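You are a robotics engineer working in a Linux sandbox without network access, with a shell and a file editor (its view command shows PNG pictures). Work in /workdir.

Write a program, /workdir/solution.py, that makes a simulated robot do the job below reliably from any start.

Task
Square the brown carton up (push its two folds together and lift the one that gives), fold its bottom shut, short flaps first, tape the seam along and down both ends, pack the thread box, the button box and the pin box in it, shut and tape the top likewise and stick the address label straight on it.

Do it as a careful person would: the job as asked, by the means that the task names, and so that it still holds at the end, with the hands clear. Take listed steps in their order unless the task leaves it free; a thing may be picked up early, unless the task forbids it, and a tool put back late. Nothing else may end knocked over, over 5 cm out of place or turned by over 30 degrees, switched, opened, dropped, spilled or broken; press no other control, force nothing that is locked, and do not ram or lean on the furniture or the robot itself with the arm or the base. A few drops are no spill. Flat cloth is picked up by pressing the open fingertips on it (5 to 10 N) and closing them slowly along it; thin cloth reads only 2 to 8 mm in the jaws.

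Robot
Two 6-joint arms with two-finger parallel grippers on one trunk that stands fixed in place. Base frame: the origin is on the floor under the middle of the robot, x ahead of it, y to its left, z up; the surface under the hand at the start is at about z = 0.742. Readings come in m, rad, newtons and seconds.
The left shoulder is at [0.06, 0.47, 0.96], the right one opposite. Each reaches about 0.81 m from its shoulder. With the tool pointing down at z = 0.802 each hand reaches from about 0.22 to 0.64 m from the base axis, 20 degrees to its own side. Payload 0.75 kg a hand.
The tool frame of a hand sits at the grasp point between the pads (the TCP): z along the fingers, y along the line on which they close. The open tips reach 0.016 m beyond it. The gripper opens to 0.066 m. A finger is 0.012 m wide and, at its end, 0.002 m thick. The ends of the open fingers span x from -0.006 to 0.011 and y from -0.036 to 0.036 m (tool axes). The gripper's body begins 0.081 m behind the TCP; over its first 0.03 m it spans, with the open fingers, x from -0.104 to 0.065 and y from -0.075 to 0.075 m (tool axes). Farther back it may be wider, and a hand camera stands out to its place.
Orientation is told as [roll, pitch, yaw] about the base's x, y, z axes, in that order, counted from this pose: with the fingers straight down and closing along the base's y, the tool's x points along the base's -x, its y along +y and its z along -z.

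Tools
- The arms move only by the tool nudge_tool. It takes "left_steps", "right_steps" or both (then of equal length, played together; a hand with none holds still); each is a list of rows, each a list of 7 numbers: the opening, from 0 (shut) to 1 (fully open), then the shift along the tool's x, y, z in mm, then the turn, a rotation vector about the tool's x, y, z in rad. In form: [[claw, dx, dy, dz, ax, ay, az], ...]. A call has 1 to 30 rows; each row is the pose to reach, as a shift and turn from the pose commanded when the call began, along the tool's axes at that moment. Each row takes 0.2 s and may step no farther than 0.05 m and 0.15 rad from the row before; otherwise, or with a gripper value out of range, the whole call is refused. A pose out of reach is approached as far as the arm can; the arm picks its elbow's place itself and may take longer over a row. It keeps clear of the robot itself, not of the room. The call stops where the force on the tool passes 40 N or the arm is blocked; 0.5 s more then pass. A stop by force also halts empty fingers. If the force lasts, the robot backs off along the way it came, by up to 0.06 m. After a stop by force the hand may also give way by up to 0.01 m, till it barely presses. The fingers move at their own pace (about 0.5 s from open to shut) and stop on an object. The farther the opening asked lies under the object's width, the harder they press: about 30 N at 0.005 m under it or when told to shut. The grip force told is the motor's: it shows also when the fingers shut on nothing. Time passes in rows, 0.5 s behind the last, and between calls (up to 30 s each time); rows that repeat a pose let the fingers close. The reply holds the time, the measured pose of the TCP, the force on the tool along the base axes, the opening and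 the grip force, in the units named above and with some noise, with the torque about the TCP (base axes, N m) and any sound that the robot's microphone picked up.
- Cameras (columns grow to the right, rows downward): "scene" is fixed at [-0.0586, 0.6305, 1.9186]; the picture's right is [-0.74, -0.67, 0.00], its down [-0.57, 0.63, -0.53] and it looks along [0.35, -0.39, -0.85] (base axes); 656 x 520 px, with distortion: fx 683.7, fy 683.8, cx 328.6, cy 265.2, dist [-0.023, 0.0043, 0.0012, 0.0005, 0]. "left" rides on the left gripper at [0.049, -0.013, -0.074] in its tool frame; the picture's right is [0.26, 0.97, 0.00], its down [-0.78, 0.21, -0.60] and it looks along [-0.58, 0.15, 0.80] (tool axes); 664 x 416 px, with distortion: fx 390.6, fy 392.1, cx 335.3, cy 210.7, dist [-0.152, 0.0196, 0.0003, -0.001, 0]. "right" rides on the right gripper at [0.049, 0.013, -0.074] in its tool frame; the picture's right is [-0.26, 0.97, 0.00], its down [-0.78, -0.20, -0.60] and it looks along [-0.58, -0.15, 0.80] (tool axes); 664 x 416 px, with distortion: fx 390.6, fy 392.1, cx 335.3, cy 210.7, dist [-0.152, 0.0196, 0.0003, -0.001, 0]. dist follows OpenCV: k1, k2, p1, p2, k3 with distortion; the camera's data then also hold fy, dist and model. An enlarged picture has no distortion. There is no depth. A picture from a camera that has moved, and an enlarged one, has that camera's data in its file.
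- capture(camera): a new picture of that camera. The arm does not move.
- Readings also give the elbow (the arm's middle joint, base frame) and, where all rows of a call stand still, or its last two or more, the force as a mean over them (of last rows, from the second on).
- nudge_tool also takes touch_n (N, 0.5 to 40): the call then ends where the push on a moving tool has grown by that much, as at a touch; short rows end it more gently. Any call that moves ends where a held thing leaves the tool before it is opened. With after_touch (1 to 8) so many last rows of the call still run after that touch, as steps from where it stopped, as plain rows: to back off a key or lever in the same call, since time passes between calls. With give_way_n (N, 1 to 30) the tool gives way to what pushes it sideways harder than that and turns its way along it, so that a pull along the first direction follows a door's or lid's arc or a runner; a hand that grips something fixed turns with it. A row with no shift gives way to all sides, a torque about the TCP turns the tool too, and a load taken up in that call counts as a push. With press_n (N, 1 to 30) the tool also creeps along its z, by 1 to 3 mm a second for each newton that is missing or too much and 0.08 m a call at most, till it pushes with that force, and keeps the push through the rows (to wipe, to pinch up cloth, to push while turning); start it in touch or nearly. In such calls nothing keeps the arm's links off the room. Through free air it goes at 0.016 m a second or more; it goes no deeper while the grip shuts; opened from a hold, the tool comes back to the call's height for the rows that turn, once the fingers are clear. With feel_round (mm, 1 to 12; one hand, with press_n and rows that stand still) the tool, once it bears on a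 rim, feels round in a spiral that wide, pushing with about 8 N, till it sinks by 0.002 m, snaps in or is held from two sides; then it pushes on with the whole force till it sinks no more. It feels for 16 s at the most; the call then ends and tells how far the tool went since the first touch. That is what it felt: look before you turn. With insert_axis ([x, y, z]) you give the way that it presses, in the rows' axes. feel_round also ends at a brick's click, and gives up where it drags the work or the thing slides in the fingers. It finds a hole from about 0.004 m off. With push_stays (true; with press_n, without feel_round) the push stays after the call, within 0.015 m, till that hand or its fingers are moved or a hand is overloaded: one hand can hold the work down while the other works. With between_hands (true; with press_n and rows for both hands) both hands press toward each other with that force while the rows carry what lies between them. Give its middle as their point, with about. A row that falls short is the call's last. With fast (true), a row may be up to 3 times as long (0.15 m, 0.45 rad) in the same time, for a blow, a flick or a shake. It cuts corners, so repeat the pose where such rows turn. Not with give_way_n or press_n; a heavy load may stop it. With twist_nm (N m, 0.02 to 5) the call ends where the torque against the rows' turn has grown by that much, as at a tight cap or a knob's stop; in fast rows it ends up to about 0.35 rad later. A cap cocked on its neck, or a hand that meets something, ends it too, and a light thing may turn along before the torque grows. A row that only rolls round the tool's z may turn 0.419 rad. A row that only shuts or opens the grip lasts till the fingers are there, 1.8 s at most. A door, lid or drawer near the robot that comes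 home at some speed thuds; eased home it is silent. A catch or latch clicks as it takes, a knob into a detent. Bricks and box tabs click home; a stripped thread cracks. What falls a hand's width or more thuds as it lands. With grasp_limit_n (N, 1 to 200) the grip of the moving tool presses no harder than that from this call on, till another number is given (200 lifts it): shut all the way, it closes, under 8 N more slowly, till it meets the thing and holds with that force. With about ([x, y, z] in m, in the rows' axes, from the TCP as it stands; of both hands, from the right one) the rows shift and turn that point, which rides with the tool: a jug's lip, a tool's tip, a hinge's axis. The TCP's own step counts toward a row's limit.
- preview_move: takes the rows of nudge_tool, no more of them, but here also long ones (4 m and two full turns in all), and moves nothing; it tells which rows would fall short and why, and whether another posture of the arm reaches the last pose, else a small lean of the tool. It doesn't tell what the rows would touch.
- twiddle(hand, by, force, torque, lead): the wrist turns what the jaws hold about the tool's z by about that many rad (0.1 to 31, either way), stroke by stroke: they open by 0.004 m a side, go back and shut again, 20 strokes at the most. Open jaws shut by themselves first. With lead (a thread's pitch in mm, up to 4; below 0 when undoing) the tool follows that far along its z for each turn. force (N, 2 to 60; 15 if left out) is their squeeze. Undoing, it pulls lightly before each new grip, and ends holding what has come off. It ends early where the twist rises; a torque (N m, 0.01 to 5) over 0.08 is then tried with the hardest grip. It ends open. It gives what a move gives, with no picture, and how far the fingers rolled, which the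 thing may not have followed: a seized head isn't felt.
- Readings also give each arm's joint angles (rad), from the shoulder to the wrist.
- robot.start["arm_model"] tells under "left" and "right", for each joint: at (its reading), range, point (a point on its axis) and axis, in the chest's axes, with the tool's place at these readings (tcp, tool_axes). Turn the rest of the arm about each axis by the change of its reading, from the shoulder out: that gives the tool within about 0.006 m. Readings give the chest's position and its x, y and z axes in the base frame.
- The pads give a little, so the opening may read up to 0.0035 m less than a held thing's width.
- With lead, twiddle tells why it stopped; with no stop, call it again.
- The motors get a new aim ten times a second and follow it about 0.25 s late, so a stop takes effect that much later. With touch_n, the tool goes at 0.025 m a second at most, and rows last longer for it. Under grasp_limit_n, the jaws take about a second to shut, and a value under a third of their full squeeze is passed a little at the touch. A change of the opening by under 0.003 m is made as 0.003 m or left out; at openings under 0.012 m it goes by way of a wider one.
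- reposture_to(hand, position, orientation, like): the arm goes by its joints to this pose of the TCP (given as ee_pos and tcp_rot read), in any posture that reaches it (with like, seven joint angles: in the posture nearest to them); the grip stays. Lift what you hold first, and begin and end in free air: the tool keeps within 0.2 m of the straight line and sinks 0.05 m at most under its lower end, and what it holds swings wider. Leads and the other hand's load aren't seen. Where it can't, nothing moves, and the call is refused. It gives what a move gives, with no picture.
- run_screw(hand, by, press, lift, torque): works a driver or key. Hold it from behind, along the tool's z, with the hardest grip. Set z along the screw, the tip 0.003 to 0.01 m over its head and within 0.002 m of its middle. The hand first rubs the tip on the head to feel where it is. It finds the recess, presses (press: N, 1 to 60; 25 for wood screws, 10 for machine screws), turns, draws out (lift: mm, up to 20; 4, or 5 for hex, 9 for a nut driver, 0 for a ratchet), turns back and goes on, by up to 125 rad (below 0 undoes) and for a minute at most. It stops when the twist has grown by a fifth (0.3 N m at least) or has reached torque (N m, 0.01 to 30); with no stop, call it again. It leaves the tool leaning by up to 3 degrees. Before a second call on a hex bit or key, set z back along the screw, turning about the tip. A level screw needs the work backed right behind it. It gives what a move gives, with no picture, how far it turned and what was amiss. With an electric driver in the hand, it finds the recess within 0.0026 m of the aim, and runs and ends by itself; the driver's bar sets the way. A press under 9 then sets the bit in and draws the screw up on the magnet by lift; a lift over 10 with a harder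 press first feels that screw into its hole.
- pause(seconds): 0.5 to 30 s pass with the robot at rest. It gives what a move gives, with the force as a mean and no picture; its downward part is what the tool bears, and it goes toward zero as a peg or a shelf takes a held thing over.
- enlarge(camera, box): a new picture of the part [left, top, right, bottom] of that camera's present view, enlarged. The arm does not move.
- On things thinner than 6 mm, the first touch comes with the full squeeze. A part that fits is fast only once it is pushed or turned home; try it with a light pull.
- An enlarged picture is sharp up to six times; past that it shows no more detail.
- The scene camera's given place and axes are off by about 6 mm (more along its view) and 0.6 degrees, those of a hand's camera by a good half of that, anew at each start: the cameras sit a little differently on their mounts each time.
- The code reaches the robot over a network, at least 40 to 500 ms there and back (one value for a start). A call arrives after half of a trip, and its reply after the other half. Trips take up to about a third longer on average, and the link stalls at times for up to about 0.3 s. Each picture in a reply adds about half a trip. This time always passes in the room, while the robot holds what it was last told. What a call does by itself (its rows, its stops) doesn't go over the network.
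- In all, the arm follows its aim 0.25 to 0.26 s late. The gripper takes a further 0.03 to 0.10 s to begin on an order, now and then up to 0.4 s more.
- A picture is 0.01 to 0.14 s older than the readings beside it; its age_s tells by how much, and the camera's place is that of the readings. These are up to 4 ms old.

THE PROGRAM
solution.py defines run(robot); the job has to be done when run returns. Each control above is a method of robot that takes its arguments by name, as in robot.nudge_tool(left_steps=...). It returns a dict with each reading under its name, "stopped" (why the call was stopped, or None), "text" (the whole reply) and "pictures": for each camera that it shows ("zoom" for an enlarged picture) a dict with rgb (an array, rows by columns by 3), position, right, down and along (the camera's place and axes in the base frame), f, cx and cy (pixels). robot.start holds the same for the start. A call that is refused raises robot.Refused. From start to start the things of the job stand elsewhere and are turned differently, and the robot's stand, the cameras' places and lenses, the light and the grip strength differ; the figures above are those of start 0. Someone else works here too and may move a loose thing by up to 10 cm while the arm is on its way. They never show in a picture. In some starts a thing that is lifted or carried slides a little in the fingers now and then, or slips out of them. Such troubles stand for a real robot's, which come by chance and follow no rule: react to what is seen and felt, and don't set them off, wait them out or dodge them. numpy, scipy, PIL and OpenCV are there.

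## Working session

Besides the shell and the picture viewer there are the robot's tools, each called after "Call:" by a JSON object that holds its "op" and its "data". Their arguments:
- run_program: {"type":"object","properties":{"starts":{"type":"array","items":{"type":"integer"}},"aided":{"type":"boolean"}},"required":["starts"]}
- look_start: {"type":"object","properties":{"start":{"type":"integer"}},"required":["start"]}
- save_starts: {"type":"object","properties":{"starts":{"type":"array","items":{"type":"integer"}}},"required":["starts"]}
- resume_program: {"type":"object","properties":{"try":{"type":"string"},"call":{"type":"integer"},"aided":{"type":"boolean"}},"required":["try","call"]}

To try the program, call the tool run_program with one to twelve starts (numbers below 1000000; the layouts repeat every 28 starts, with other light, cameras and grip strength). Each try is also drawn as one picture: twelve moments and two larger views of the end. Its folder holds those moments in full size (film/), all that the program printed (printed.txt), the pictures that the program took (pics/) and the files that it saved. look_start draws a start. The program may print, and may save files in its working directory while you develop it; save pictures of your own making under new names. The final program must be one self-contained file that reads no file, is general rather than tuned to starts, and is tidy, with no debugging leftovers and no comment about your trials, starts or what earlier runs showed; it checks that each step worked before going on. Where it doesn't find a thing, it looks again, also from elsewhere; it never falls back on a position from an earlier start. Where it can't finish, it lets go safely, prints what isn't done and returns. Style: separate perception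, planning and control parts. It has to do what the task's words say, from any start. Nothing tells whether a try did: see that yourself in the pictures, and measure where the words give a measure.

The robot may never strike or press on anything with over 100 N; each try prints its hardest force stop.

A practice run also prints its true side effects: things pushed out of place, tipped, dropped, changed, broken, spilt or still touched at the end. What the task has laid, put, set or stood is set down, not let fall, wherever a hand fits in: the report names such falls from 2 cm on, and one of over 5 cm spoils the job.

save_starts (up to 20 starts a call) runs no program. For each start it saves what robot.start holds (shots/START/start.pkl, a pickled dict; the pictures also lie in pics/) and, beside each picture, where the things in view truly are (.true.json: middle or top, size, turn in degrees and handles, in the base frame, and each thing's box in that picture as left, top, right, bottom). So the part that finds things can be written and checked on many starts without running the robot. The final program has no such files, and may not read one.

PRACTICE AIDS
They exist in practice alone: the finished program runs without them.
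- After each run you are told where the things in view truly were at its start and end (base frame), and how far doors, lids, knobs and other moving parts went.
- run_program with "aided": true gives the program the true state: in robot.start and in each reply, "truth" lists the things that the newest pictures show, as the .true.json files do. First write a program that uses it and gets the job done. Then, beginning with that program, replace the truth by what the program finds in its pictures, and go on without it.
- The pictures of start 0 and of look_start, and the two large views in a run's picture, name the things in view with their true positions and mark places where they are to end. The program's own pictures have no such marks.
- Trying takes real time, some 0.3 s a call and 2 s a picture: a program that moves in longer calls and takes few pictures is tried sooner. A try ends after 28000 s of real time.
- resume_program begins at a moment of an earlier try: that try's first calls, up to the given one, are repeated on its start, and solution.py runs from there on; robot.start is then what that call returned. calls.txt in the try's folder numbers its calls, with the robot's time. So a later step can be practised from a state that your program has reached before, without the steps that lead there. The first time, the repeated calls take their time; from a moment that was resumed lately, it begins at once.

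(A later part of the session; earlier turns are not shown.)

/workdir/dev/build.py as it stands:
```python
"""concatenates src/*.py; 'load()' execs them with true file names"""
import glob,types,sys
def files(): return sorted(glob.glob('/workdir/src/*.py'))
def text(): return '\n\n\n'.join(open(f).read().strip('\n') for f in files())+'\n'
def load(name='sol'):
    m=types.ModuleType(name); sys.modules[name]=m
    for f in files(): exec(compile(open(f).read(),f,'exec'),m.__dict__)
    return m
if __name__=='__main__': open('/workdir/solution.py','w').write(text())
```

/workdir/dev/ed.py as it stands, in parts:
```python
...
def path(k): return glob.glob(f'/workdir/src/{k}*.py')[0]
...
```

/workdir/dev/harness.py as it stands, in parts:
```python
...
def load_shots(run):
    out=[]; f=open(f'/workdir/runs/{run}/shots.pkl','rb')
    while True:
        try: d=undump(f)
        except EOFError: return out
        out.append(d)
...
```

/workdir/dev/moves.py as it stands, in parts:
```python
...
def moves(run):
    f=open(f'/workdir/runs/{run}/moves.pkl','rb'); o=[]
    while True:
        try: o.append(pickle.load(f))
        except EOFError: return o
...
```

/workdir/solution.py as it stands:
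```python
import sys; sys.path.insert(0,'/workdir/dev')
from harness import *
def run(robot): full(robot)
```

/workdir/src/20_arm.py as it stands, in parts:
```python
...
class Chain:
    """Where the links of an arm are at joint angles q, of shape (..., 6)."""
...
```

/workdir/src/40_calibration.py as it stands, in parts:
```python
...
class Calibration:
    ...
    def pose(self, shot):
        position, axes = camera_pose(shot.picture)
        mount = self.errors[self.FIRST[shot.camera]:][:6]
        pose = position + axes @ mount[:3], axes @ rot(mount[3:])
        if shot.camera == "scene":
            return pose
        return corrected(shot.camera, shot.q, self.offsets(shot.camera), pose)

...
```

View /workdir/runs/080_start8/film.png

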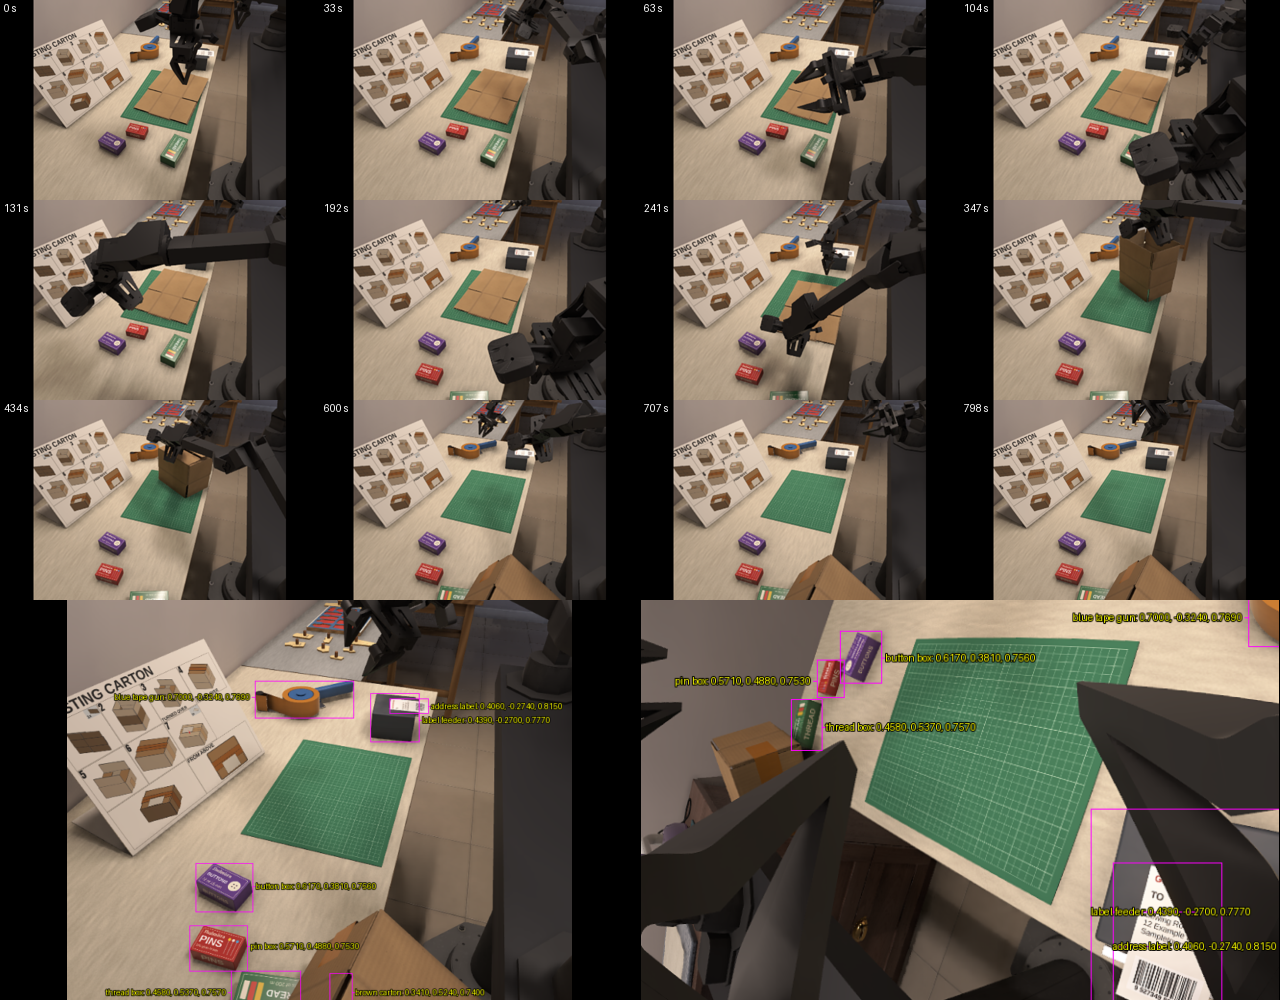

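```bash
cd /workdir; cat src/56_paths2.py
```

```text
# ---- turning the standing carton ----

def turning_paths(carton, target):
    """Ways in which the left hand can pinch an upright flap and draw the carton along by it."""
    short = carton.joints[UPPER + NEAR_END] < 15
    out = -X if short else Y
    hinge = ((LENGTH if short else WIDTH) + CARD) / 2 * out - short * SHORT_FLAP_DROP * Z
    for lean, roll in itertools.product((0, 12, 24, 36), (-90, 90)):
        path = []
        for share in np.linspace(0, 1, 9):
            axes = glide(carton, target, min(1.3 * share, 1)).R
            top = carton.top + share ** 2 * (target.top - carton.top)
            point = top + axes @ (hinge + 0.029 * blend(Z, out, share ** 2 * lean))
            R = within_reach(LEFT, point, aimed(heading(-axes @ out), share ** 2 * lean, roll), ZERO)
            path.append(Goal(point, R, 0.7, ZERO))
        above = path[0].p + 0.075 * Z
        yield [path[0]._replace(p=above, R=within_reach(LEFT, above, path[0].R, ZERO))] + path


# ---- folding flaps: the flap's angle, the fingertip's radius, tilt, opening and force ----

SHORT_FOLD = ((-12, 0.088, 22, 0.7, 0), (-16, 0.055, 22, 0.7, 0), (0, 0.053, 22, 0.7, 0),
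              (20, 0.053, 22, 0.7, 3), (45, 0.052, 22, 0.7, 4), (70, 0.05, 22, 0.5, 4),
              (90, 0.046, 22, 0.2, 4), (115, 0.042, 20, 0, 5), (135, 0.04, 15, 0, 5),
              (160, 0.036, 12, 0, 6))
SHORT_RETURN = ((135, 0.04, 15, 0, 3), (110, 0.04, 20, 0, 0), (80, 0.04, 22, 0, 0),
                (45, 0.06, 22, 0, 0), (20, 0.11, 22, 0, 0))
LONG_FOLD = ((-10, 0.095, 30, 0.7, 0), (-16, 0.052, 30, 0.7, 0), (0, 0.05, 30, 0.7, 0),
             (25, 0.05, 30, 0.7, 4), (45, 0.05, 35, 0.5, 5), (70, 0.048, 38, 0.3, 5),
             (92, 0.045, 38, 0.1, 6))
LONG_RETURN = ((70, 0.048, 38, 0.1, 2), (40, 0.05, 35, 0.1, 0), (10, 0.08, 35, 0.1, 0))


def on_flap(side, hinge, inward, lean, angle, radius, tilt, grip, force):
    """The fingers astride a flap, with the pad of the outer one on it."""
    R = turn(inward, lean) @ aimed(heading(inward), tilt, -90 if side == LEFT else 90)
    pad = vec(0.003, -JAW / 2 * grip * np.sign(R[:, 1] @ inward), TIP)
    normal = blend(inward, -Z, angle)
    point = hinge + radius * blend(Z, inward, angle) - 0.002 * normal
    R = within_reach(side, point, R, pad)
    return Goal(point - R @ pad, R, grip, force * normal)


def folding_paths(carton, short, stages, obstacles):
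    """Paths on which both hands fold a pair of flaps together, and their strain."""
    paths = {}
    if short:
        blocks = carton.blocks()
        obstacles = obstacles.plus([blocks[3 + flap]._replace(half=blocks[3 + flap].half - 0.014)
                                    for flap in LONG_FLAPS])
    for side, sign in zip(SIDES, (1, -1)):
        if short:
            inward, across = sign * carton.u, blend(carton.u, carton.v, carton.corner_angle)
            middle = carton.top - (LENGTH + CARD) / 2 * inward - SHORT_FLAP_DROP * Z
            hinges = [middle + aside * across for aside in (0.02, 0.035, 0.005)]
            leans = (0, -11, 11) if side == LEFT else (-11, 0, -22)
        else:
            inward = -sign * carton.v
            hinges = [carton.top - (WIDTH + CARD) / 2 * inward]
            leans = (-22, -11, -33, 0) if side == LEFT else (0, 11, -11)
        paths[side] = easiest(side, ([on_flap(side, hinge, inward, lean, *stage) for stage in stages]
                                     for hinge in hinges for lean in leans), obstacles)[0]
    return paths, strain(paths, obstacles)


# ---- taping: the roller's place along and above the seam, the handle's rise, the force ----

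GUN_GRASP, GUN_GRASP_TILT, GUN_HANG = vec(-0.089, -0.025, -0.007), 24, 48
GUN_BALLS = np.c_[[ROLLER, vec(0.095, -0.033, 0), vec(0.054, -0.038, 0), ZERO, vec(-0.076, -0.023, 0),
                   vec(-0.166, -0.025, 0)], (0.03, 0.03, 0.035, 0.062, 0.03, 0.022)]
HANGING_GUN = KINDS[GUN].model.at(ZERO).carried((GUN_GRASP, aimed(0, GUN_HANG, 180)), HOME)
TAPE_NEAR = ((0.155, 0.03, 72, 0, 0), (0.135, -0.04, 78, 0, 0), (0.124, -0.04, 78, 0, 0))
TAPE_UP = ((0.116, -0.04, 78, 0, 0), (0.109, -0.04, 78, -7, 0), (0.109, -0.002, 78, -7, 0))
TAPE_OVER = ((0.111, 0.008, 78, -4, 0), (0.111, 0.023, 77, -1, 0))
TAPE_IN = ((0.088, 0.021, 77, -1, 0),)
TAPE_ON = ((0.085, 0.014, 77, -1, -12), (0.035, 0.014, 77, -1, -12))
TAPE_ALONG = ((-0.03, 0.014, 65, -1, -12), (-0.104, 0.014, 45, -1, -10))
TAPE_OFF = ((-0.112, 0.011, 42, 0, -9), (-0.118, 0.003, 35, 0, -3), (-0.119, -0.005, 28, 0, 0))
TAPE_PRESS = ((-0.115, -0.007, 28, 2, -1), (-0.114, -0.009, 28, 3.5, -1), (-0.113, -0.012, 28, 5, -1))
TAPE_TAIL = 0.04
TAPE_AWAY = ((-0.13, -0.02, 50, 0, 0), (-0.13, 0.04, 58, 0, 0), (-0.1, 0.065, 62, 0, 0))


def cargo_of(held, balls):
    return np.c_[held.p + balls[:, :3] @ held.R.T, balls[:, 3]]


def gun_grasps(gun):
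    for tilt in (GUN_GRASP_TILT, GUN_GRASP_TILT + 5):
        goal = Goal(gun.point(GUN_GRASP), gun.R @ aimed(0, tilt, 180), 0.6, ZERO)
        yield [goal.by(0.07 * Z), goal]


def span_of(side, goal):
    """How far the wrist is from the shoulder."""
    return norm(goal.p - HAND_LENGTH * goal.R[:, 2] - SHOULDER[side])


def gun_lift(grasp):
    """Straight up while the gun swings down in the fingers, then nearer to the shoulder."""
    inward = unit((SHOULDER[RIGHT] - grasp.p) * vec(1, 1, 0))
    return [grasp.by(0.1 * Z, grip=0.0), grasp.by(0.15 * Z + 0.02 * inward, grip=0.0)]


def swung(gun, angle):
    return gun.at(R=turn(Z, angle) @ gun.R)


def gun_swings(gun, angle):
    """Paths on which the fingers, loosely astride the handle, swing the gun about its roll."""
    for along in (-0.165, -0.13):
        path = []
        for share in np.linspace(0, 1, 7):
            stage = swung(gun, share * angle)
            point = stage.point(vec(along, -0.025, -0.008))
            R = within_reach(RIGHT, point + 0.05 * Z, stage.R @ aimed(0, 0, 180), reach=0.588)
            path.append(tips_at(point, R, 0.58, ZERO))
        yield ([path[0].by(up * Z, grip=0.75) for up in (0.055, 0)] + path
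               + [path[-1].by(up * Z, grip=0.75) for up in (0, 0.055)])


def plan_gun_swing(gun, obstacles):
    """By how much to swing the gun for its handle to be within easy reach."""
    def cost(angle):
        grasp = next(gun_grasps(swung(gun, angle)))
        gap = min(obstacles.gap(*footprint(swung(gun, share * angle))) for share in (0.4, 0.7, 1))
        return (0.002 * abs(angle) + 0.4 * (angle != 0) + 2 * ramp(gap, 0.012, 0) * (angle != 0)
                + 20 * max(span_of(RIGHT, grasp[1]) - 0.55, 0) + strain({RIGHT: grasp}, obstacles))

    return min(range(-90, 91, 10), key=cost)


def taping_path(carton, held, stages):
    """Goals for the hand that holds the gun, which lies as held in its frame."""
    path = []
    for along, above, rise, inward, down in stages:
        ahead = -blend(-carton.u, Z, rise)
        R = np.column_stack([ahead, np.cross(ahead, carton.v), -carton.v]) @ held.R.T
        roller = carton.top + along * carton.u + above * Z
        path.append(Goal(roller - R @ held.point(ROLLER), R, 0.0, inward * carton.u + down * Z))
    return path


def seam_holds(carton):
    """Paths on which the left hand's open fingers come down on both long flaps."""
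    for tilt in (45, 52, 38):
        goal = tips_at(carton.top - 0.04 * carton.u + 0.003 * Z, aimed(heading(carton.u), tilt), 1.0, ZERO)
        yield [goal.by(0.06 * Z), goal]


def side_holds(carton):
    """Paths on which the left hand's shut tips come down on the carton beside the tape."""
    point = carton.top + 0.055 * carton.v + 0.003 * Z
    for swing in (0, 15, 30):
        R = within_reach(LEFT, point + 0.05 * Z, aimed(heading(-carton.v) + swing, 40, -90))
        goal = tips_at(point, R, 0.0, ZERO)
        yield [goal.by(0.05 * Z), goal]


# ---- turning the carton over between two edges ----

DIAGONAL = np.degrees(np.arctan2(WIDTH, LENGTH))
EDGE_GRIPS = {LEFT: (58, 45, -15), RIGHT: (45, 45, 0)}


def at_edge(side, middle, axis_heading, angle, squeeze=0.0, out=0.0):
    """Open jaws round an upright edge of the carton, turned by angle about its diagonal."""
    axis = bearing(axis_heading)
    inward = axis if side == LEFT else -axis
    first, last, swing = EDGE_GRIPS[side]
    level = np.cos(np.radians(angle))
    tilt = 90 - (90 - (first if level > 0 else last)) * level
    R = turn(Z, swing) @ turn(axis, angle) @ aimed(heading(inward), tilt, 180)
    return tips_at(middle - (0.0935 + out) * inward, R, 1.0, squeeze * inward)


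def turning_over(carton, target):
    """The middle between the hands, the heading of the diagonal and the angle, step by step."""
    start, end = carton.centre - 0.011 * Z, target.centre + 0.011 * Z
    first, last = heading(carton.u) - DIAGONAL, heading(target.u) + DIAGONAL
    stages = [(start + height * Z, first, 0) for height in (0, 0.03, 0.06)]
    for share in np.linspace(0, 1, 19)[1:]:
        middle = start + share * (end - start)
        middle[2] = np.interp(share, (0, 0.15, 0.5, 0.75, 1), (
            start[2] + 0.06, MAT_Z + 0.185, MAT_Z + 0.185, MAT_Z + 0.165, end[2] + 0.07))
        stages.append((middle, first + share * (last - first), 180 * share))
    return stages + [(end + height * Z, last, 180) for height in (0.035, 0)]


def edge_paths(stages, squeeze=0.0, out=0.0):
    return {side: [at_edge(side, *stage, squeeze, out) for stage in stages] for side in SIDES}


# ---- packing: the end that a box goes to, the hand's tilt at the table and in the carton, and
# the least height of the hand there ----

PACKING = {"thread box": (1, -6, 16, 0.818), "button box": (-1, -18, 16, 0.818),
           "pin box": (0, -12, 20, 0.807)}
FLOOR_Z = MAT_Z + 2 * CARD


def in_carton(carton, height, pitch, toward):
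    """The left hand in the open carton, swung so that its tips are toward one end (-1 to 1)."""
    R = turn(Z, heading(carton.v)) @ turn(X, -25 * toward) @ aimed(0, pitch)
    p = carton.centre + 0.034 * carton.v + 0.05 * toward * carton.u
    return Goal(vec(p[0], p[1], height), R, 0.9, ZERO)


def packing_path(carton, held, name):
    """The left hand's way down into the carton until the box nears the floor, and out again."""
    toward, _, pitch, lowest = PACKING[name]
    down = in_carton(carton, 0, pitch, toward)
    height = max(lowest, FLOOR_Z - held.carried(HOME, down[:2]).corners(0)[:, 2].min())
    way_in = ((1.01, pitch + 15, 0), (0.93, pitch, 0), (0.87, pitch - 5, 0),
              (max(0.845, height + 0.015), pitch - 3, 0.3 * toward),
              (height + 0.008, pitch, toward), (height, pitch, toward))
    way_out = ((height + 0.025, pitch, 0.8 * toward), (0.88, pitch, 0.3 * toward),
               (0.95, pitch + 10, 0), (1.0, pitch + 15, 0))
    return [[in_carton(carton, *stage)._replace(grip=None) for stage in way]
            for way in (way_in, way_out)]


# ---- the label: the fingertips' place along and above it, and the fingers' slope ----

LABEL_ASIDE, LABEL_PINCH = 0.032, vec(0.015 - LABEL_LENGTH / 2, 0, 0)
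LABEL_LAYING = ((-0.02, 0.09, 35), (-0.018, 0.052, 35), (-0.026, 0.03, 30), (-0.031, 0.012, 25),
                (-0.033, 0.006, 22))
LABEL_LEAVING = ((-0.033, 0.01, 22), (-0.072, 0.01, 22), (-0.085, 0.05, 30))
LABEL_BALLS = np.array([(0.015, 0, 0, 0.04)])


def pinched_label(roll):
    """The label in the frame of a hand that has pinched its end."""
    return Thing(LABEL_SHAPE, -LABEL_PINCH, LEVEL).carried(tips_at(ZERO, aimed(0, 90, roll))[:2], HOME)


def laid_label(carton):
    return Thing(LABEL_SHAPE, carton.top + carton.R @ vec(0, LABEL_ASIDE, 0.0025), carton.R)


def label_grasps(feeder):
    """Paths on which the fingers close on the label's free end and peel it off the feeder."""
    ahead, point = feeder.R[:, 0], feeder.point(LABEL_PINCH)
    for tilt in (45, 40, 34, 28):
        goal = tips_at(point, aimed(heading(ahead), tilt, -90), 1.0, ZERO)
        yield [goal.by(0.05 * Z), goal, goal.by(0.002 * Z, grip=0.3)] + [
            goal.by(up * Z + on * ahead, grip=0.0)
            for up, on in ((0.006, 0), (0.02, 0), (0.05, 0.012), (0.08, 0.03), (0.13, 0.04))]


def label_path(carton, held, stages, grip=0.0):
    """Goals for the hand that holds the label, which lies as held in its frame."""
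    path = []
    for along, above, rise in stages:
        R = carton.R @ turn(Y, rise) @ held.R.T
        point = carton.top + carton.R @ vec(along, LABEL_ASIDE, above + 0.002)
        path.append(Goal(point - R @ held.point(LABEL_PINCH), R, grip, ZERO))
    return path


def wiping_paths(carton):
    """Paths on which the left hand's shut tips come down on the middle of the label."""
    point = carton.top + carton.R @ vec(-0.005, LABEL_ASIDE + 0.002, 0.002)
    for swing in (0, -12, 12):
        R = within_reach(LEFT, point + 0.05 * Z + 0.04 * carton.u,
                         aimed(heading(-carton.v) + swing, 40, -90))
        goal = tips_at(point, R, 0.0, ZERO)
        yield [goal.by(0.05 * Z), goal]


# ---- the places to work at ----

def standing_cost(carton, fixed, mat):
    """How near a standing carton is to other things and to the edges of the mat and table."""
    points, radii = footprint(carton)
    beyond = np.maximum(np.abs(points - mat.p).max(0)[:2] - MAT_HALF, 0)
    return (np.maximum(1 - fixed.gap(points, radii) / 0.025, 0) ** 2 + 2 * beyond.sum()
            + (beyond[0] / 0.045) ** 3)


def gun_stretch(carton, held):
    """0 if the arm stays well bent all along the seam, 1 if it gets too straight to feel force."""
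    path = taping_path(carton, held, TAPE_NEAR + TAPE_OVER + TAPE_OFF + TAPE_PRESS)
    return max((max(span_of(RIGHT, goal) for goal in path) - 0.55) / 0.038, 0) ** 2


def closing_costs(carton, fixed):
    """The strains of shutting and taping the carton, one by one."""
    yield gun_stretch(carton, HANGING_GUN)
    stages = TAPE_NEAR[:2] + TAPE_OVER[1:] + TAPE_ALONG + TAPE_PRESS + TAPE_AWAY[:2]
    yield strain({RIGHT: taping_path(carton, HANGING_GUN, stages)}, fixed,
                 cargo_of(HANGING_GUN, GUN_BALLS))
    yield easiest(LEFT, seam_holds(carton), fixed)[1]
    yield easiest(LEFT, side_holds(carton), fixed)[1]
    yield folding_paths(carton, True, SHORT_FOLD[::3], fixed)[1]
    yield folding_paths(carton, False, LONG_FOLD[::3], fixed)[1]


def cheapest(trials, first_cost, further_costs):
    """The trial with the least sum of costs, and that sum; hopeless ones are dropped early."""
    best, least = None, np.inf
    for total, trial in sorted(((first_cost(trial), trial) for trial in trials), key=lambda e: e[0]):
        costs = further_costs(trial)
        while total < least:
            cost = next(costs, None)
            if cost is None:
                best, least = trial, total
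            else:
                total += cost
    return best, least


def plan_standing_place(fixed, mat, wish, yaws, lower_shut, further_costs):
    """The easiest place for the standing carton near a wished-for x, y and yaw."""
    trials = [standing_carton((x, y), yaw, lower_shut=lower_shut) for x in np.arange(0.38, 0.53, 0.015)
              for y in wish[1] + np.arange(-0.045, 0.12, 0.015) for yaw in yaws]
    return cheapest(trials, lambda trial: standing_cost(trial, fixed, mat) + 0.01 * abs(
        heading(trial.u) - wish[2]) + norm(trial.centre[:2] - wish[:2]), further_costs)


def bottom_costs(carton, fixed):
    yield strain(edge_paths(turning_over(carton, carton)[:3:2], out=0.035), fixed)
    yield from closing_costs(carton, fixed)


def top_costs(carton, fixed):
    yield strain({RIGHT: label_path(carton, pinched_label(-90), LABEL_LAYING[::4] + LABEL_LEAVING)}, fixed)
    yield from closing_costs(carton, fixed)


def packing_costs(carton, fixed):
    yield strain({LEFT: [in_carton(carton, *stage) for stage in (
        (1.01, 31, 0), (0.93, 16, 0), (0.818, 16, 1), (0.818, 16, -1))]}, fixed)


def plan_closing_place(fixed, fixed_without_gun, mat, top):
    costs = top_costs if top else bottom_costs
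    return plan_standing_place(fixed, mat, CLOSING_PLACE, range(-42, -12, 3), top,
                               lambda trial: costs(trial, fixed_without_gun))[0]


def plan_packing_place(fixed, mat, carton):
    """Where to set the carton down when it is turned over."""
    def costs(trial):
        yield from packing_costs(trial, fixed)
        stages = turning_over(carton, trial)
        yield strain(edge_paths(stages[-1:], out=0.05), fixed)
        yield strain(edge_paths(stages[::2]), fixed)

    return plan_standing_place(fixed, mat, PACKING_PLACE, range(-120, -89, 5), True, costs)[0]
```

```bash
cd /workdir; sed -n '/CKPT 4/,$p' runs/080_start21/log.txt | cut -c1-200 | head -42; python3 - <<'E'
import sys; sys.path.insert(0,'/workdir/dev')
from harness import *
for run,a,b in (('080_start8',250,280),('080_start21',262,300)):
    f=open(f'/workdir/runs/{run}/moves.pkl','rb')
    while True:
        try: d=pickle.load(f)
        except EOFError: break
        if a<=d['n']<=b and d['side']=='left':
            c=Chain('left',d['read']+d['off']); print(run,d['n'],c.pose[0].round(3) if hasattr(c,'pose') else vars(c).keys(), d['push'])
E
```

```text
[234] CKPT 4 t=521 real=468 cpu=34
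[237] recognise tape gun [ 0.621 -0.292  0.769] 107 [0.54]
[244] recognise tape gun [ 0.614 -0.293  0.769] 83 [0.55]
[247] recognise tape gun [ 0.614 -0.293  0.769] 83 [0.54]
[261] track [ 0.483 -0.073  0.861] -34 [90. 46. 86. 54. 89.] 0.77
[261]    true (array([ 0.487, -0.076,  0.861]), -34.0) Kbf=53 fbf=51 ftf=2 lbf=88 lw=89 rbf=88 rw=89 ([0.446, -0.135, 0.861], -34.0, 90)
[265] bear [ 0.0014 -0.0011  0.0057]
[267] gun 0.82 [-1. -0. 13.] [-0. -2. -0.]
[268]   roll (0.124, -0.04, 78, 0, 0) at [121.   1. -42.]  F [13. 22. -1.] g 21.8 q2 1.06
[270] heard rip, rip
[270]   roll (0.109, -0.002, 78, -7, 0) at [102.   2.  -4.]  F [ -2. -18. -12.] g 22.4 q2 0.97
[271]   roll (0.111, 0.023, 77, -1, 0) at [98.  3. 20.]  F [ -8. -18. -13.] g 21.9 q2 0.87
[274]   roll (0.088, 0.021, 77, -1, 0) at [85.  3. 22.]  F [10. 23.  4.] g 21.8 q2 0.95
[276] heard rip, rip
[276]   roll (0.035, 0.014, 77, -1, -12) at [46.  0. 16.]  F [ 5. 11. 10.] g 21.8 q2 1.1
[278] heard rip
[281] bear [-0.0014 -0.0009  0.0011]
[282] heard rip, rip
[283] heard rip, rip, rip
[283]   roll (-0.104, 0.014, 45, -1, -10) at [-102.   -3.   13.]  F [  6. -11.  -2.] g 21.9 q2 1.23
[284]   roll (-0.119, -0.005, 28, 0, 0) at [-119.    2.   -3.]  F [  8. -13.  -4.] g 21.8 q2 1.2
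[285]   roll (-0.115, -0.007, 28, 2, -1) at [-117.    2.   -9.]  F [-15.  18.  -6.] g 21.9 q2 1.21
[285] prised 9.99999999999994e-05 0.005090909090909084
[286] heard rip
[286]   roll (-0.114, np.float64(-0.006454545454545458), 28, 3.5, -1) at [-116.    3.   -8.]  F [-13.  14.  -6.] g 21.9 q2 1.22
[286] prised 9.99999999999994e-05 0.005090909090909084
[287] heard rip
[287]   roll (-0.113, np.float64(-0.009454545454545459), 28, 5, -1) at [-111.    2.  -12.]  F [-15.  16.  -5.] g 22.5 q2 1.23
[287] prised 0.0006999999999999992 0.011636363636363629
[288] heard rip
[288]   roll (-0.113, np.float64(-0.028363636363636372), 28, 5, -1) at [-110.    3.  -29.]  F [-6.  1.  1.] g 22.5 q2 1.25
[289] heard snap
[289]   roll (-0.113, np.float64(-0.028363636363636372), 44, 5, 0) at [-104.    1.  -29.]  F [-12.  17.  -7.] g 23.0 q2 1.31
[290]   roll (-0.13, 0.04, 58, 0, 0) at [-123.   -1.   42.]  F [ -2.   4. -10.] g 22.6 q2 1.08
[294]   roll (-0.1, 0.065, 62, 0, 0) at [-93.  -2.  67.]  F [-2.  7. -7.] g 22.6 q2 1.01
[294] cut True
[298] !! stopped in row 15 (right hand): the held thing left the tool; the commanded pose is now the measured one
[303] recognise tape gun [ 0.639 -0.312  0.769] -50 [0.09, 0.39]
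[307] recognise tape gun [ 0.639 -0.312  0.769] 99 [0.12, 0.44]
[308] heard thud
[315] track [0.575 0.012 0.861] -11 [90. 91. 90. 92. 90.] 0.04
[315]    true (array([0.296, 0.385, 0.798]), 0.0) Kbf=90 Ktf=1 fbf=90 ftf=1 lbf=90 ltf=1 rbf=90 rw=89 ([0.327, 0.385, 0.733], 0.0, 27)
080_start8 250 dict_keys(['side', 'base', 'fore', 'rolled', 'R', 'elbow', 'wrist', 'p', 'shoulder']) [0. 0. 0.]
080_start8 251 dict_keys(['side', 'base', 'fore', 'rolled', 'R', 'elbow', 'wrist', 'p', 'shoulder']) [  0.   0. -16.]
080_start8 262 dict_keys(['side', 'base', 'fore', 'rolled', 'R', 'elbow', 'wrist', 'p', 'shoulder']) [0. 0. 0.]
080_start8 263 dict_keys(['side', 'base', 'fore', 'rolled', 'R', 'elbow', 'wrist', 'p', 'shoulder']) [0. 0. 0.]
080_start8 264 dict_keys(['side', 'base', 'fore', 'rolled', 'R', 'elbow', 'wrist', 'p', 'shoulder']) [0. 0. 0.]
080_start8 265 dict_keys(['side', 'base', 'fore', 'rolled', 'R', 'elbow', 'wrist', 'p', 'shoulder']) [  0.   0. -16.]
080_start8 275 dict_keys(['side', 'base', 'fore', 'rolled', 'R', 'elbow', 'wrist', 'p', 'shoulder']) [0. 0. 0.]
080_start8 276 dict_keys(['side', 'base', 'fore', 'rolled', 'R', 'elbow', 'wrist', 'p', 'shoulder']) [0. 0. 0.]
080_start8 277 dict_keys(['side', 'base', 'fore', 'rolled', 'R', 'elbow', 'wrist', 'p', 'shoulder']) [0. 0. 0.]
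080_start21 262 dict_keys(['side', 'base', 'fore', 'rolled', 'R', 'elbow', 'wrist', 'p', 'shoulder']) [0. 0. 0.]
080_start21 263 dict_keys(['side', 'base', 'fore', 'rolled', 'R', 'elbow', 'wrist', 'p', 'shoulder']) [0. 0. 0.]
080_start21 264 dict_keys(['side', 'base', 'fore', 'rolled', 'R', 'elbow', 'wrist', 'p', 'shoulder']) [0. 0. 0.]
080_start21 265 dict_keys(['side', 'base', 'fore', 'rolled', 'R', 'elbow', 'wrist', 'p', 'shoulder']) [  0.   0. -16.]
080_start21 277 dict_keys(['side', 'base', 'fore', 'rolled', 'R', 'elbow', 'wrist', 'p', 'shoulder']) [0. 0. 0.]
080_start21 278 dict_keys(['side', 'base', 'fore', 'rolled', 'R', 'elbow', 'wrist', 'p', 'shoulder']) [0. 0. 0.]
080_start21 279 dict_keys(['side', 'base', 'fore', 'rolled', 'R', 'elbow', 'wrist', 'p', 'shoulder']) [0. 0. 0.]
080_start21 280 dict_keys(['side', 'base', 'fore', 'rolled', 'R', 'elbow', 'wrist', 'p', 'shoulder']) [0. 0. 0.]
080_start21 281 dict_keys(['side', 'base', 'fore', 'rolled', 'R', 'elbow', 'wrist', 'p', 'shoulder']) [  0.   0. -16.]
080_start21 291 dict_keys(['side', 'base', 'fore', 'rolled', 'R', 'elbow', 'wrist', 'p', 'shoulder']) [0. 0. 0.]
080_start21 292 dict_keys(['side', 'base', 'fore', 'rolled', 'R', 'elbow', 'wrist', 'p', 'shoulder']) [0. 0. 0.]
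080_start21 293 dict_keys(['side', 'base', 'fore', 'rolled', 'R', 'elbow', 'wrist', 'p', 'shoulder']) [0. 0. 0.]
```

```bash
cd /workdir; cat dev/shots.py; python3 - <<'E'
import sys; sys.path.insert(0,'/workdir/dev')
from harness import *
for run,a,b in (('080_start8',250,302),('080_start21',262,320)):
    for d in load_shots(run):
        if a<=d['n']<=b: print(run,d['n'],d['shot'].camera,d['hands']['left'][0].round(3),{k:(v['centre'],v.get('tilt')) for k,v in d['truth'].items() if k=='brown carton'})
E
```

```text
import sys; sys.path.insert(0,'/workdir/dev')
from harness import *
from vis import sheet
run=sys.argv[1]; ns=[int(a) for a in sys.argv[3:]]
S=[d for d in load_shots(run) if d['n'] in ns]
sheet([decoded(d).picture['rgb'] for d in S],int(sys.argv[2]),w=500)
print([(d['n'],d['shot'].camera) for d in S])
080_start8 252 left [ 0.428 -0.046  0.927] {'brown carton': ([0.433, -0.129, 0.861], 90)}
080_start8 253 scene [ 0.428 -0.046  0.927] {'brown carton': ([0.433, -0.129, 0.861], 90)}
080_start8 287 right [0.29  0.531 0.997] {'brown carton': ([0.341, 0.523, 0.74], 33)}
080_start8 288 scene [0.29  0.531 0.997] {'brown carton': ([0.341, 0.523, 0.74], 33)}
080_start8 290 left [0.336 0.025 0.998] {'brown carton': ([0.341, 0.523, 0.74], 33)}
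080_start8 292 right [0.337 0.024 0.998] {'brown carton': ([0.341, 0.523, 0.74], 33)}
080_start8 296 scene [0.29  0.531 0.999] {'brown carton': ([0.341, 0.523, 0.74], 33)}
080_start8 298 left [0.378 0.068 1.115] {'brown carton': ([0.341, 0.523, 0.74], 33)}
080_start8 300 right [0.378 0.068 1.115] {'brown carton': ([0.341, 0.523, 0.74], 33)}
080_start8 301 scene [0.378 0.068 1.115] {'brown carton': ([0.341, 0.523, 0.74], 33)}
080_start21 266 left [ 0.441 -0.046  0.929] {'brown carton': ([0.447, -0.134, 0.861], 90)}
080_start21 267 scene [ 0.441 -0.046  0.929] {'brown carton': ([0.447, -0.134, 0.861], 90)}
080_start21 302 right [0.299 0.471 0.999] {'brown carton': ([0.287, 0.433, 0.854], 40)}
080_start21 303 scene [0.299 0.471 0.999] {}
080_start21 306 right [0.299 0.471 0.999] {}
080_start21 307 scene [0.299 0.471 0.999] {}
080_start21 309 left [0.346 0.021 1.003] {}
080_start21 311 right [0.348 0.02  1.004] {'brown carton': ([0.327, 0.385, 0.733], 27)}
080_start21 315 scene [0.301 0.471 1.004] {'brown carton': ([0.327, 0.385, 0.733], 27)}
080_start21 317 left [0.409 0.066 1.118] {'brown carton': ([0.327, 0.385, 0.733], 27)}
080_start21 319 right [0.41  0.065 1.119] {'brown carton': ([0.327, 0.385, 0.733], 27)}
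080_start21 320 scene [0.41  0.065 1.119] {'brown carton': ([0.327, 0.385, 0.733], 27)}
```

```bash
cd /workdir; python3 dev/shots.py 080_start21 3 266 267 302 303 306 311
```

```text
[(266, 'left'), (267, 'scene'), (302, 'right'), (303, 'scene'), (306, 'right'), (311, 'right')]
```

View /workdir/view/a.png

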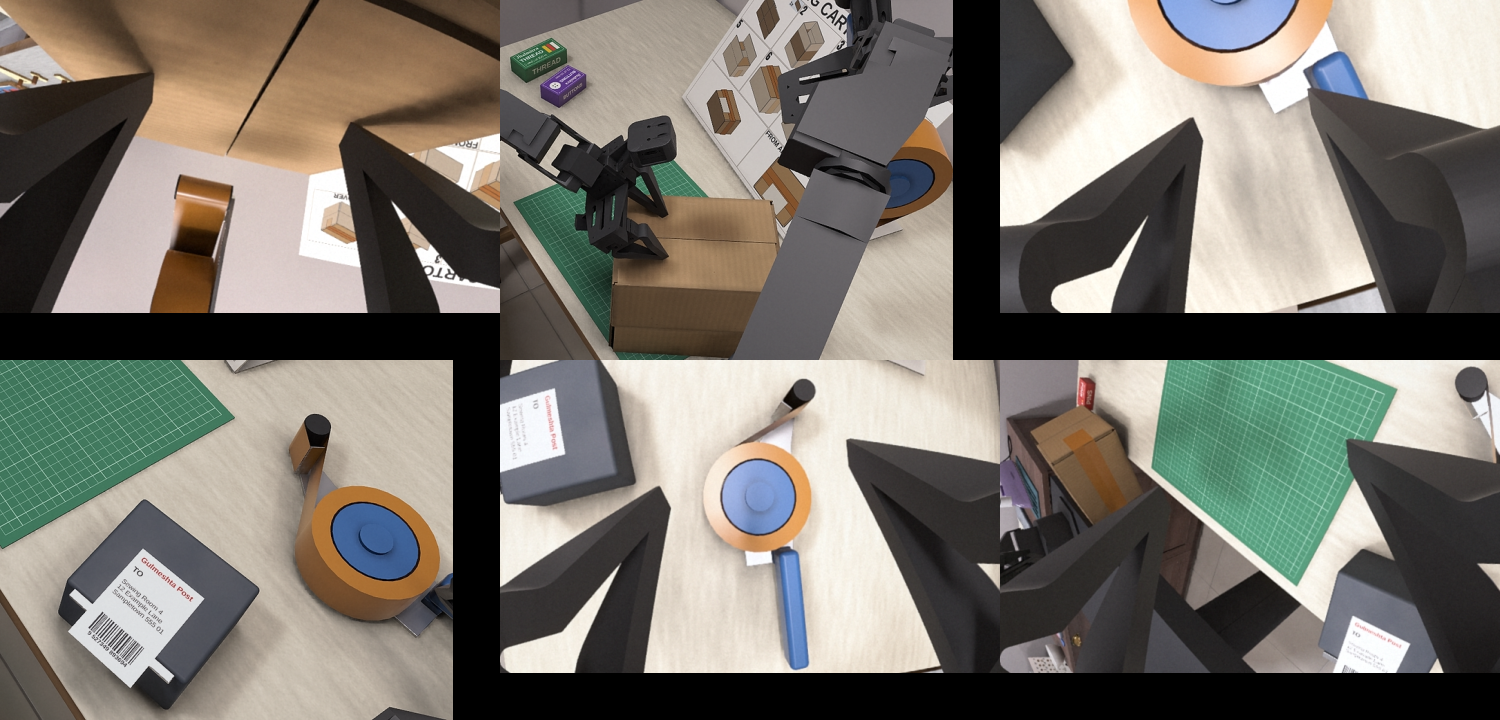

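```bash
cd /workdir; cat > dev/hp.py <<'E'
"""hp.py RUN side n0 n1: fingertip positions before/after each move, in the carton's frame of ckpt"""
import sys; sys.path.insert(0,'/workdir/dev')
from harness import *
run,side,a,b=sys.argv[1],sys.argv[2],int(sys.argv[3]),int(sys.argv[4])
c=[d for d in load_shots(run) if d['n']<=a][-1]['things'][CARTON]
f=open(f'/workdir/runs/{run}/moves.pkl','rb')
while True:
    try: d=pickle.load(f)
    except EOFError: break
    if a<=d['n']<=b and d['side']==side:
        o=''
        for q in (d['before'],d['read']):
            k=Chain(side,q+d['off']); o+=f" {(c.R.T@(k.p+TIP*k.R[:,2]-c.top)*1000).round()} z{(c.R.T@k.R[:,2]).round(2)}"
        print(d['n'],o,d['push'])
E
python3 dev/hp.py 080_start8 left 250 277; python3 dev/hp.py 080_start21 left 264 293; grep -n "bear" runs/080_start{1,15,24,13}/log.txt
```

```text
250  [-40.  -0.  64.] z[ 0.71 -0.   -0.71] [-39.  -1.  64.] z[ 0.71 -0.   -0.7 ] [0. 0. 0.]
251  [-39.  -1.  64.] z[ 0.71 -0.   -0.7 ] [-40.  -3.   6.] z[ 0.71 -0.01 -0.7 ] [  0.   0. -16.]
262  [-40.  -2.   6.] z[ 0.71 -0.01 -0.7 ] [-41.  -3.  66.] z[ 0.71 -0.01 -0.7 ] [0. 0. 0.]
263  [-41.  -3.  66.] z[ 0.71 -0.01 -0.7 ] [ 3. 54. 56.] z[ 0.4  -0.65 -0.65] [0. 0. 0.]
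264  [ 3. 54. 56.] z[ 0.4  -0.65 -0.65] [ 2. 54. 53.] z[ 0.4  -0.65 -0.65] [0. 0. 0.]
265  [ 2. 54. 53.] z[ 0.4  -0.65 -0.65] [ 3. 55.  3.] z[ 0.4  -0.65 -0.65] [  0.   0. -16.]
275  [ 3. 56.  2.] z[ 0.4  -0.65 -0.65] [ 3. 54. 60.] z[ 0.4  -0.65 -0.65] [0. 0. 0.]
276  [ 3. 54. 60.] z[ 0.4  -0.65 -0.65] [-181.  335.  112.] z[ 0.41 -0.2  -0.89] [0. 0. 0.]
277  [-181.  335.  112.] z[ 0.41 -0.2  -0.89] [-486.  400.   74.] z[ 0.11  0.13 -0.99] [0. 0. 0.]
264  [-40.   2.  62.] z[ 0.71  0.   -0.71] [-40.   1.  62.] z[ 0.71  0.   -0.71] [0. 0. 0.]
265  [-40.   1.  62.] z[ 0.71  0.   -0.71] [-38.   0.   8.] z[ 0.71 -0.   -0.7 ] [  0.   0. -16.]
277  [-38.   1.   8.] z[ 0.71 -0.   -0.7 ] [-40.   0.  63.] z[ 0.71 -0.   -0.71] [0. 0. 0.]
278  [-40.   0.  63.] z[ 0.71 -0.   -0.71] [ 1. 57. 52.] z[ 0.41 -0.65 -0.64] [0. 0. 0.]
279  [ 1. 57. 52.] z[ 0.41 -0.65 -0.64] [ 2. 56. 53.] z[ 0.42 -0.64 -0.64] [0. 0. 0.]
280  [ 2. 56. 53.] z[ 0.42 -0.64 -0.64] [ 0. 55. 54.] z[ 0.42 -0.64 -0.65] [0. 0. 0.]
281  [ 0. 55. 54.] z[ 0.42 -0.64 -0.65] [ 0. 53.  4.] z[ 0.42 -0.64 -0.64] [  0.   0. -16.]
291  [-0. 53.  4.] z[ 0.42 -0.64 -0.64] [-1. 53. 62.] z[ 0.41 -0.64 -0.65] [0. 0. 0.]
292  [-1. 53. 62.] z[ 0.41 -0.64 -0.65] [-179.  279.  114.] z[ 0.39 -0.24 -0.89] [0. 0. 0.]
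293  [-179.  279.  114.] z[ 0.39 -0.24 -0.89] [-450.  353.   76.] z[ 0.14  0.1  -0.99] [0. 0. 0.]
runs/080_start1/log.txt:46:[227] bear [ 0.0011 -0.0017  0.0049]
runs/080_start1/log.txt:55:[243] bear [ 0.0002 -0.0007 -0.0013]
runs/080_start1/log.txt:79:[292] bear [-0.002   0.0001  0.0045]
runs/080_start1/log.txt:88:[304] bear [ 0.0007  0.0006 -0.0012]
runs/080_start1/log.txt:113:[353] bear [ 0.0001 -0.0009  0.0047]
runs/080_start1/log.txt:123:[366] bear [ 0.0004  0.0015 -0.0013]
runs/080_start1/log.txt:189:[560] bear [-0.0002 -0.0047  0.005 ]
runs/080_start1/log.txt:199:[576] bear [-0.0011  0.0004 -0.0007]
runs/080_start1/log.txt:227:[628] bear [0.0018 0.0016 0.0015]
runs/080_start15/log.txt:44:[226] bear [ 0.0003 -0.0007  0.005 ]
runs/080_start15/log.txt:53:[240] bear [-0.0005  0.0022 -0.0002]
runs/080_start15/log.txt:123:[459] bear [ 0.0028 -0.0039  0.005 ]
runs/080_start15/log.txt:132:[474] bear [-0.0012  0.0017  0.0005]
runs/080_start15/log.txt:160:[532] bear [0.0018 0.0011 0.0035]
runs/080_start24/log.txt:60:[297] bear [-0.002  -0.0026  0.0037]
runs/080_start24/log.txt:69:[313] bear [-0.0004  0.0006 -0.0001]
runs/080_start24/log.txt:134:[515] bear [ 0.0005 -0.0019  0.0043]
runs/080_start24/log.txt:144:[530] bear [-0.0013  0.0008 -0.0006]
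runs/080_start24/log.txt:168:[581] bear [-0.0001  0.0009  0.0038]
runs/080_start24/log.txt:177:[594] bear [-0.0006  0.0006 -0.0006]
runs/080_start24/log.txt:204:[651] bear [0.0016 0.0009 0.0029]
runs/080_start13/log.txt:59:[291] bear [0.0001 0.0009 0.0032]
runs/080_start13/log.txt:68:[305] bear [-0.0011 -0.0002 -0.0032]
```

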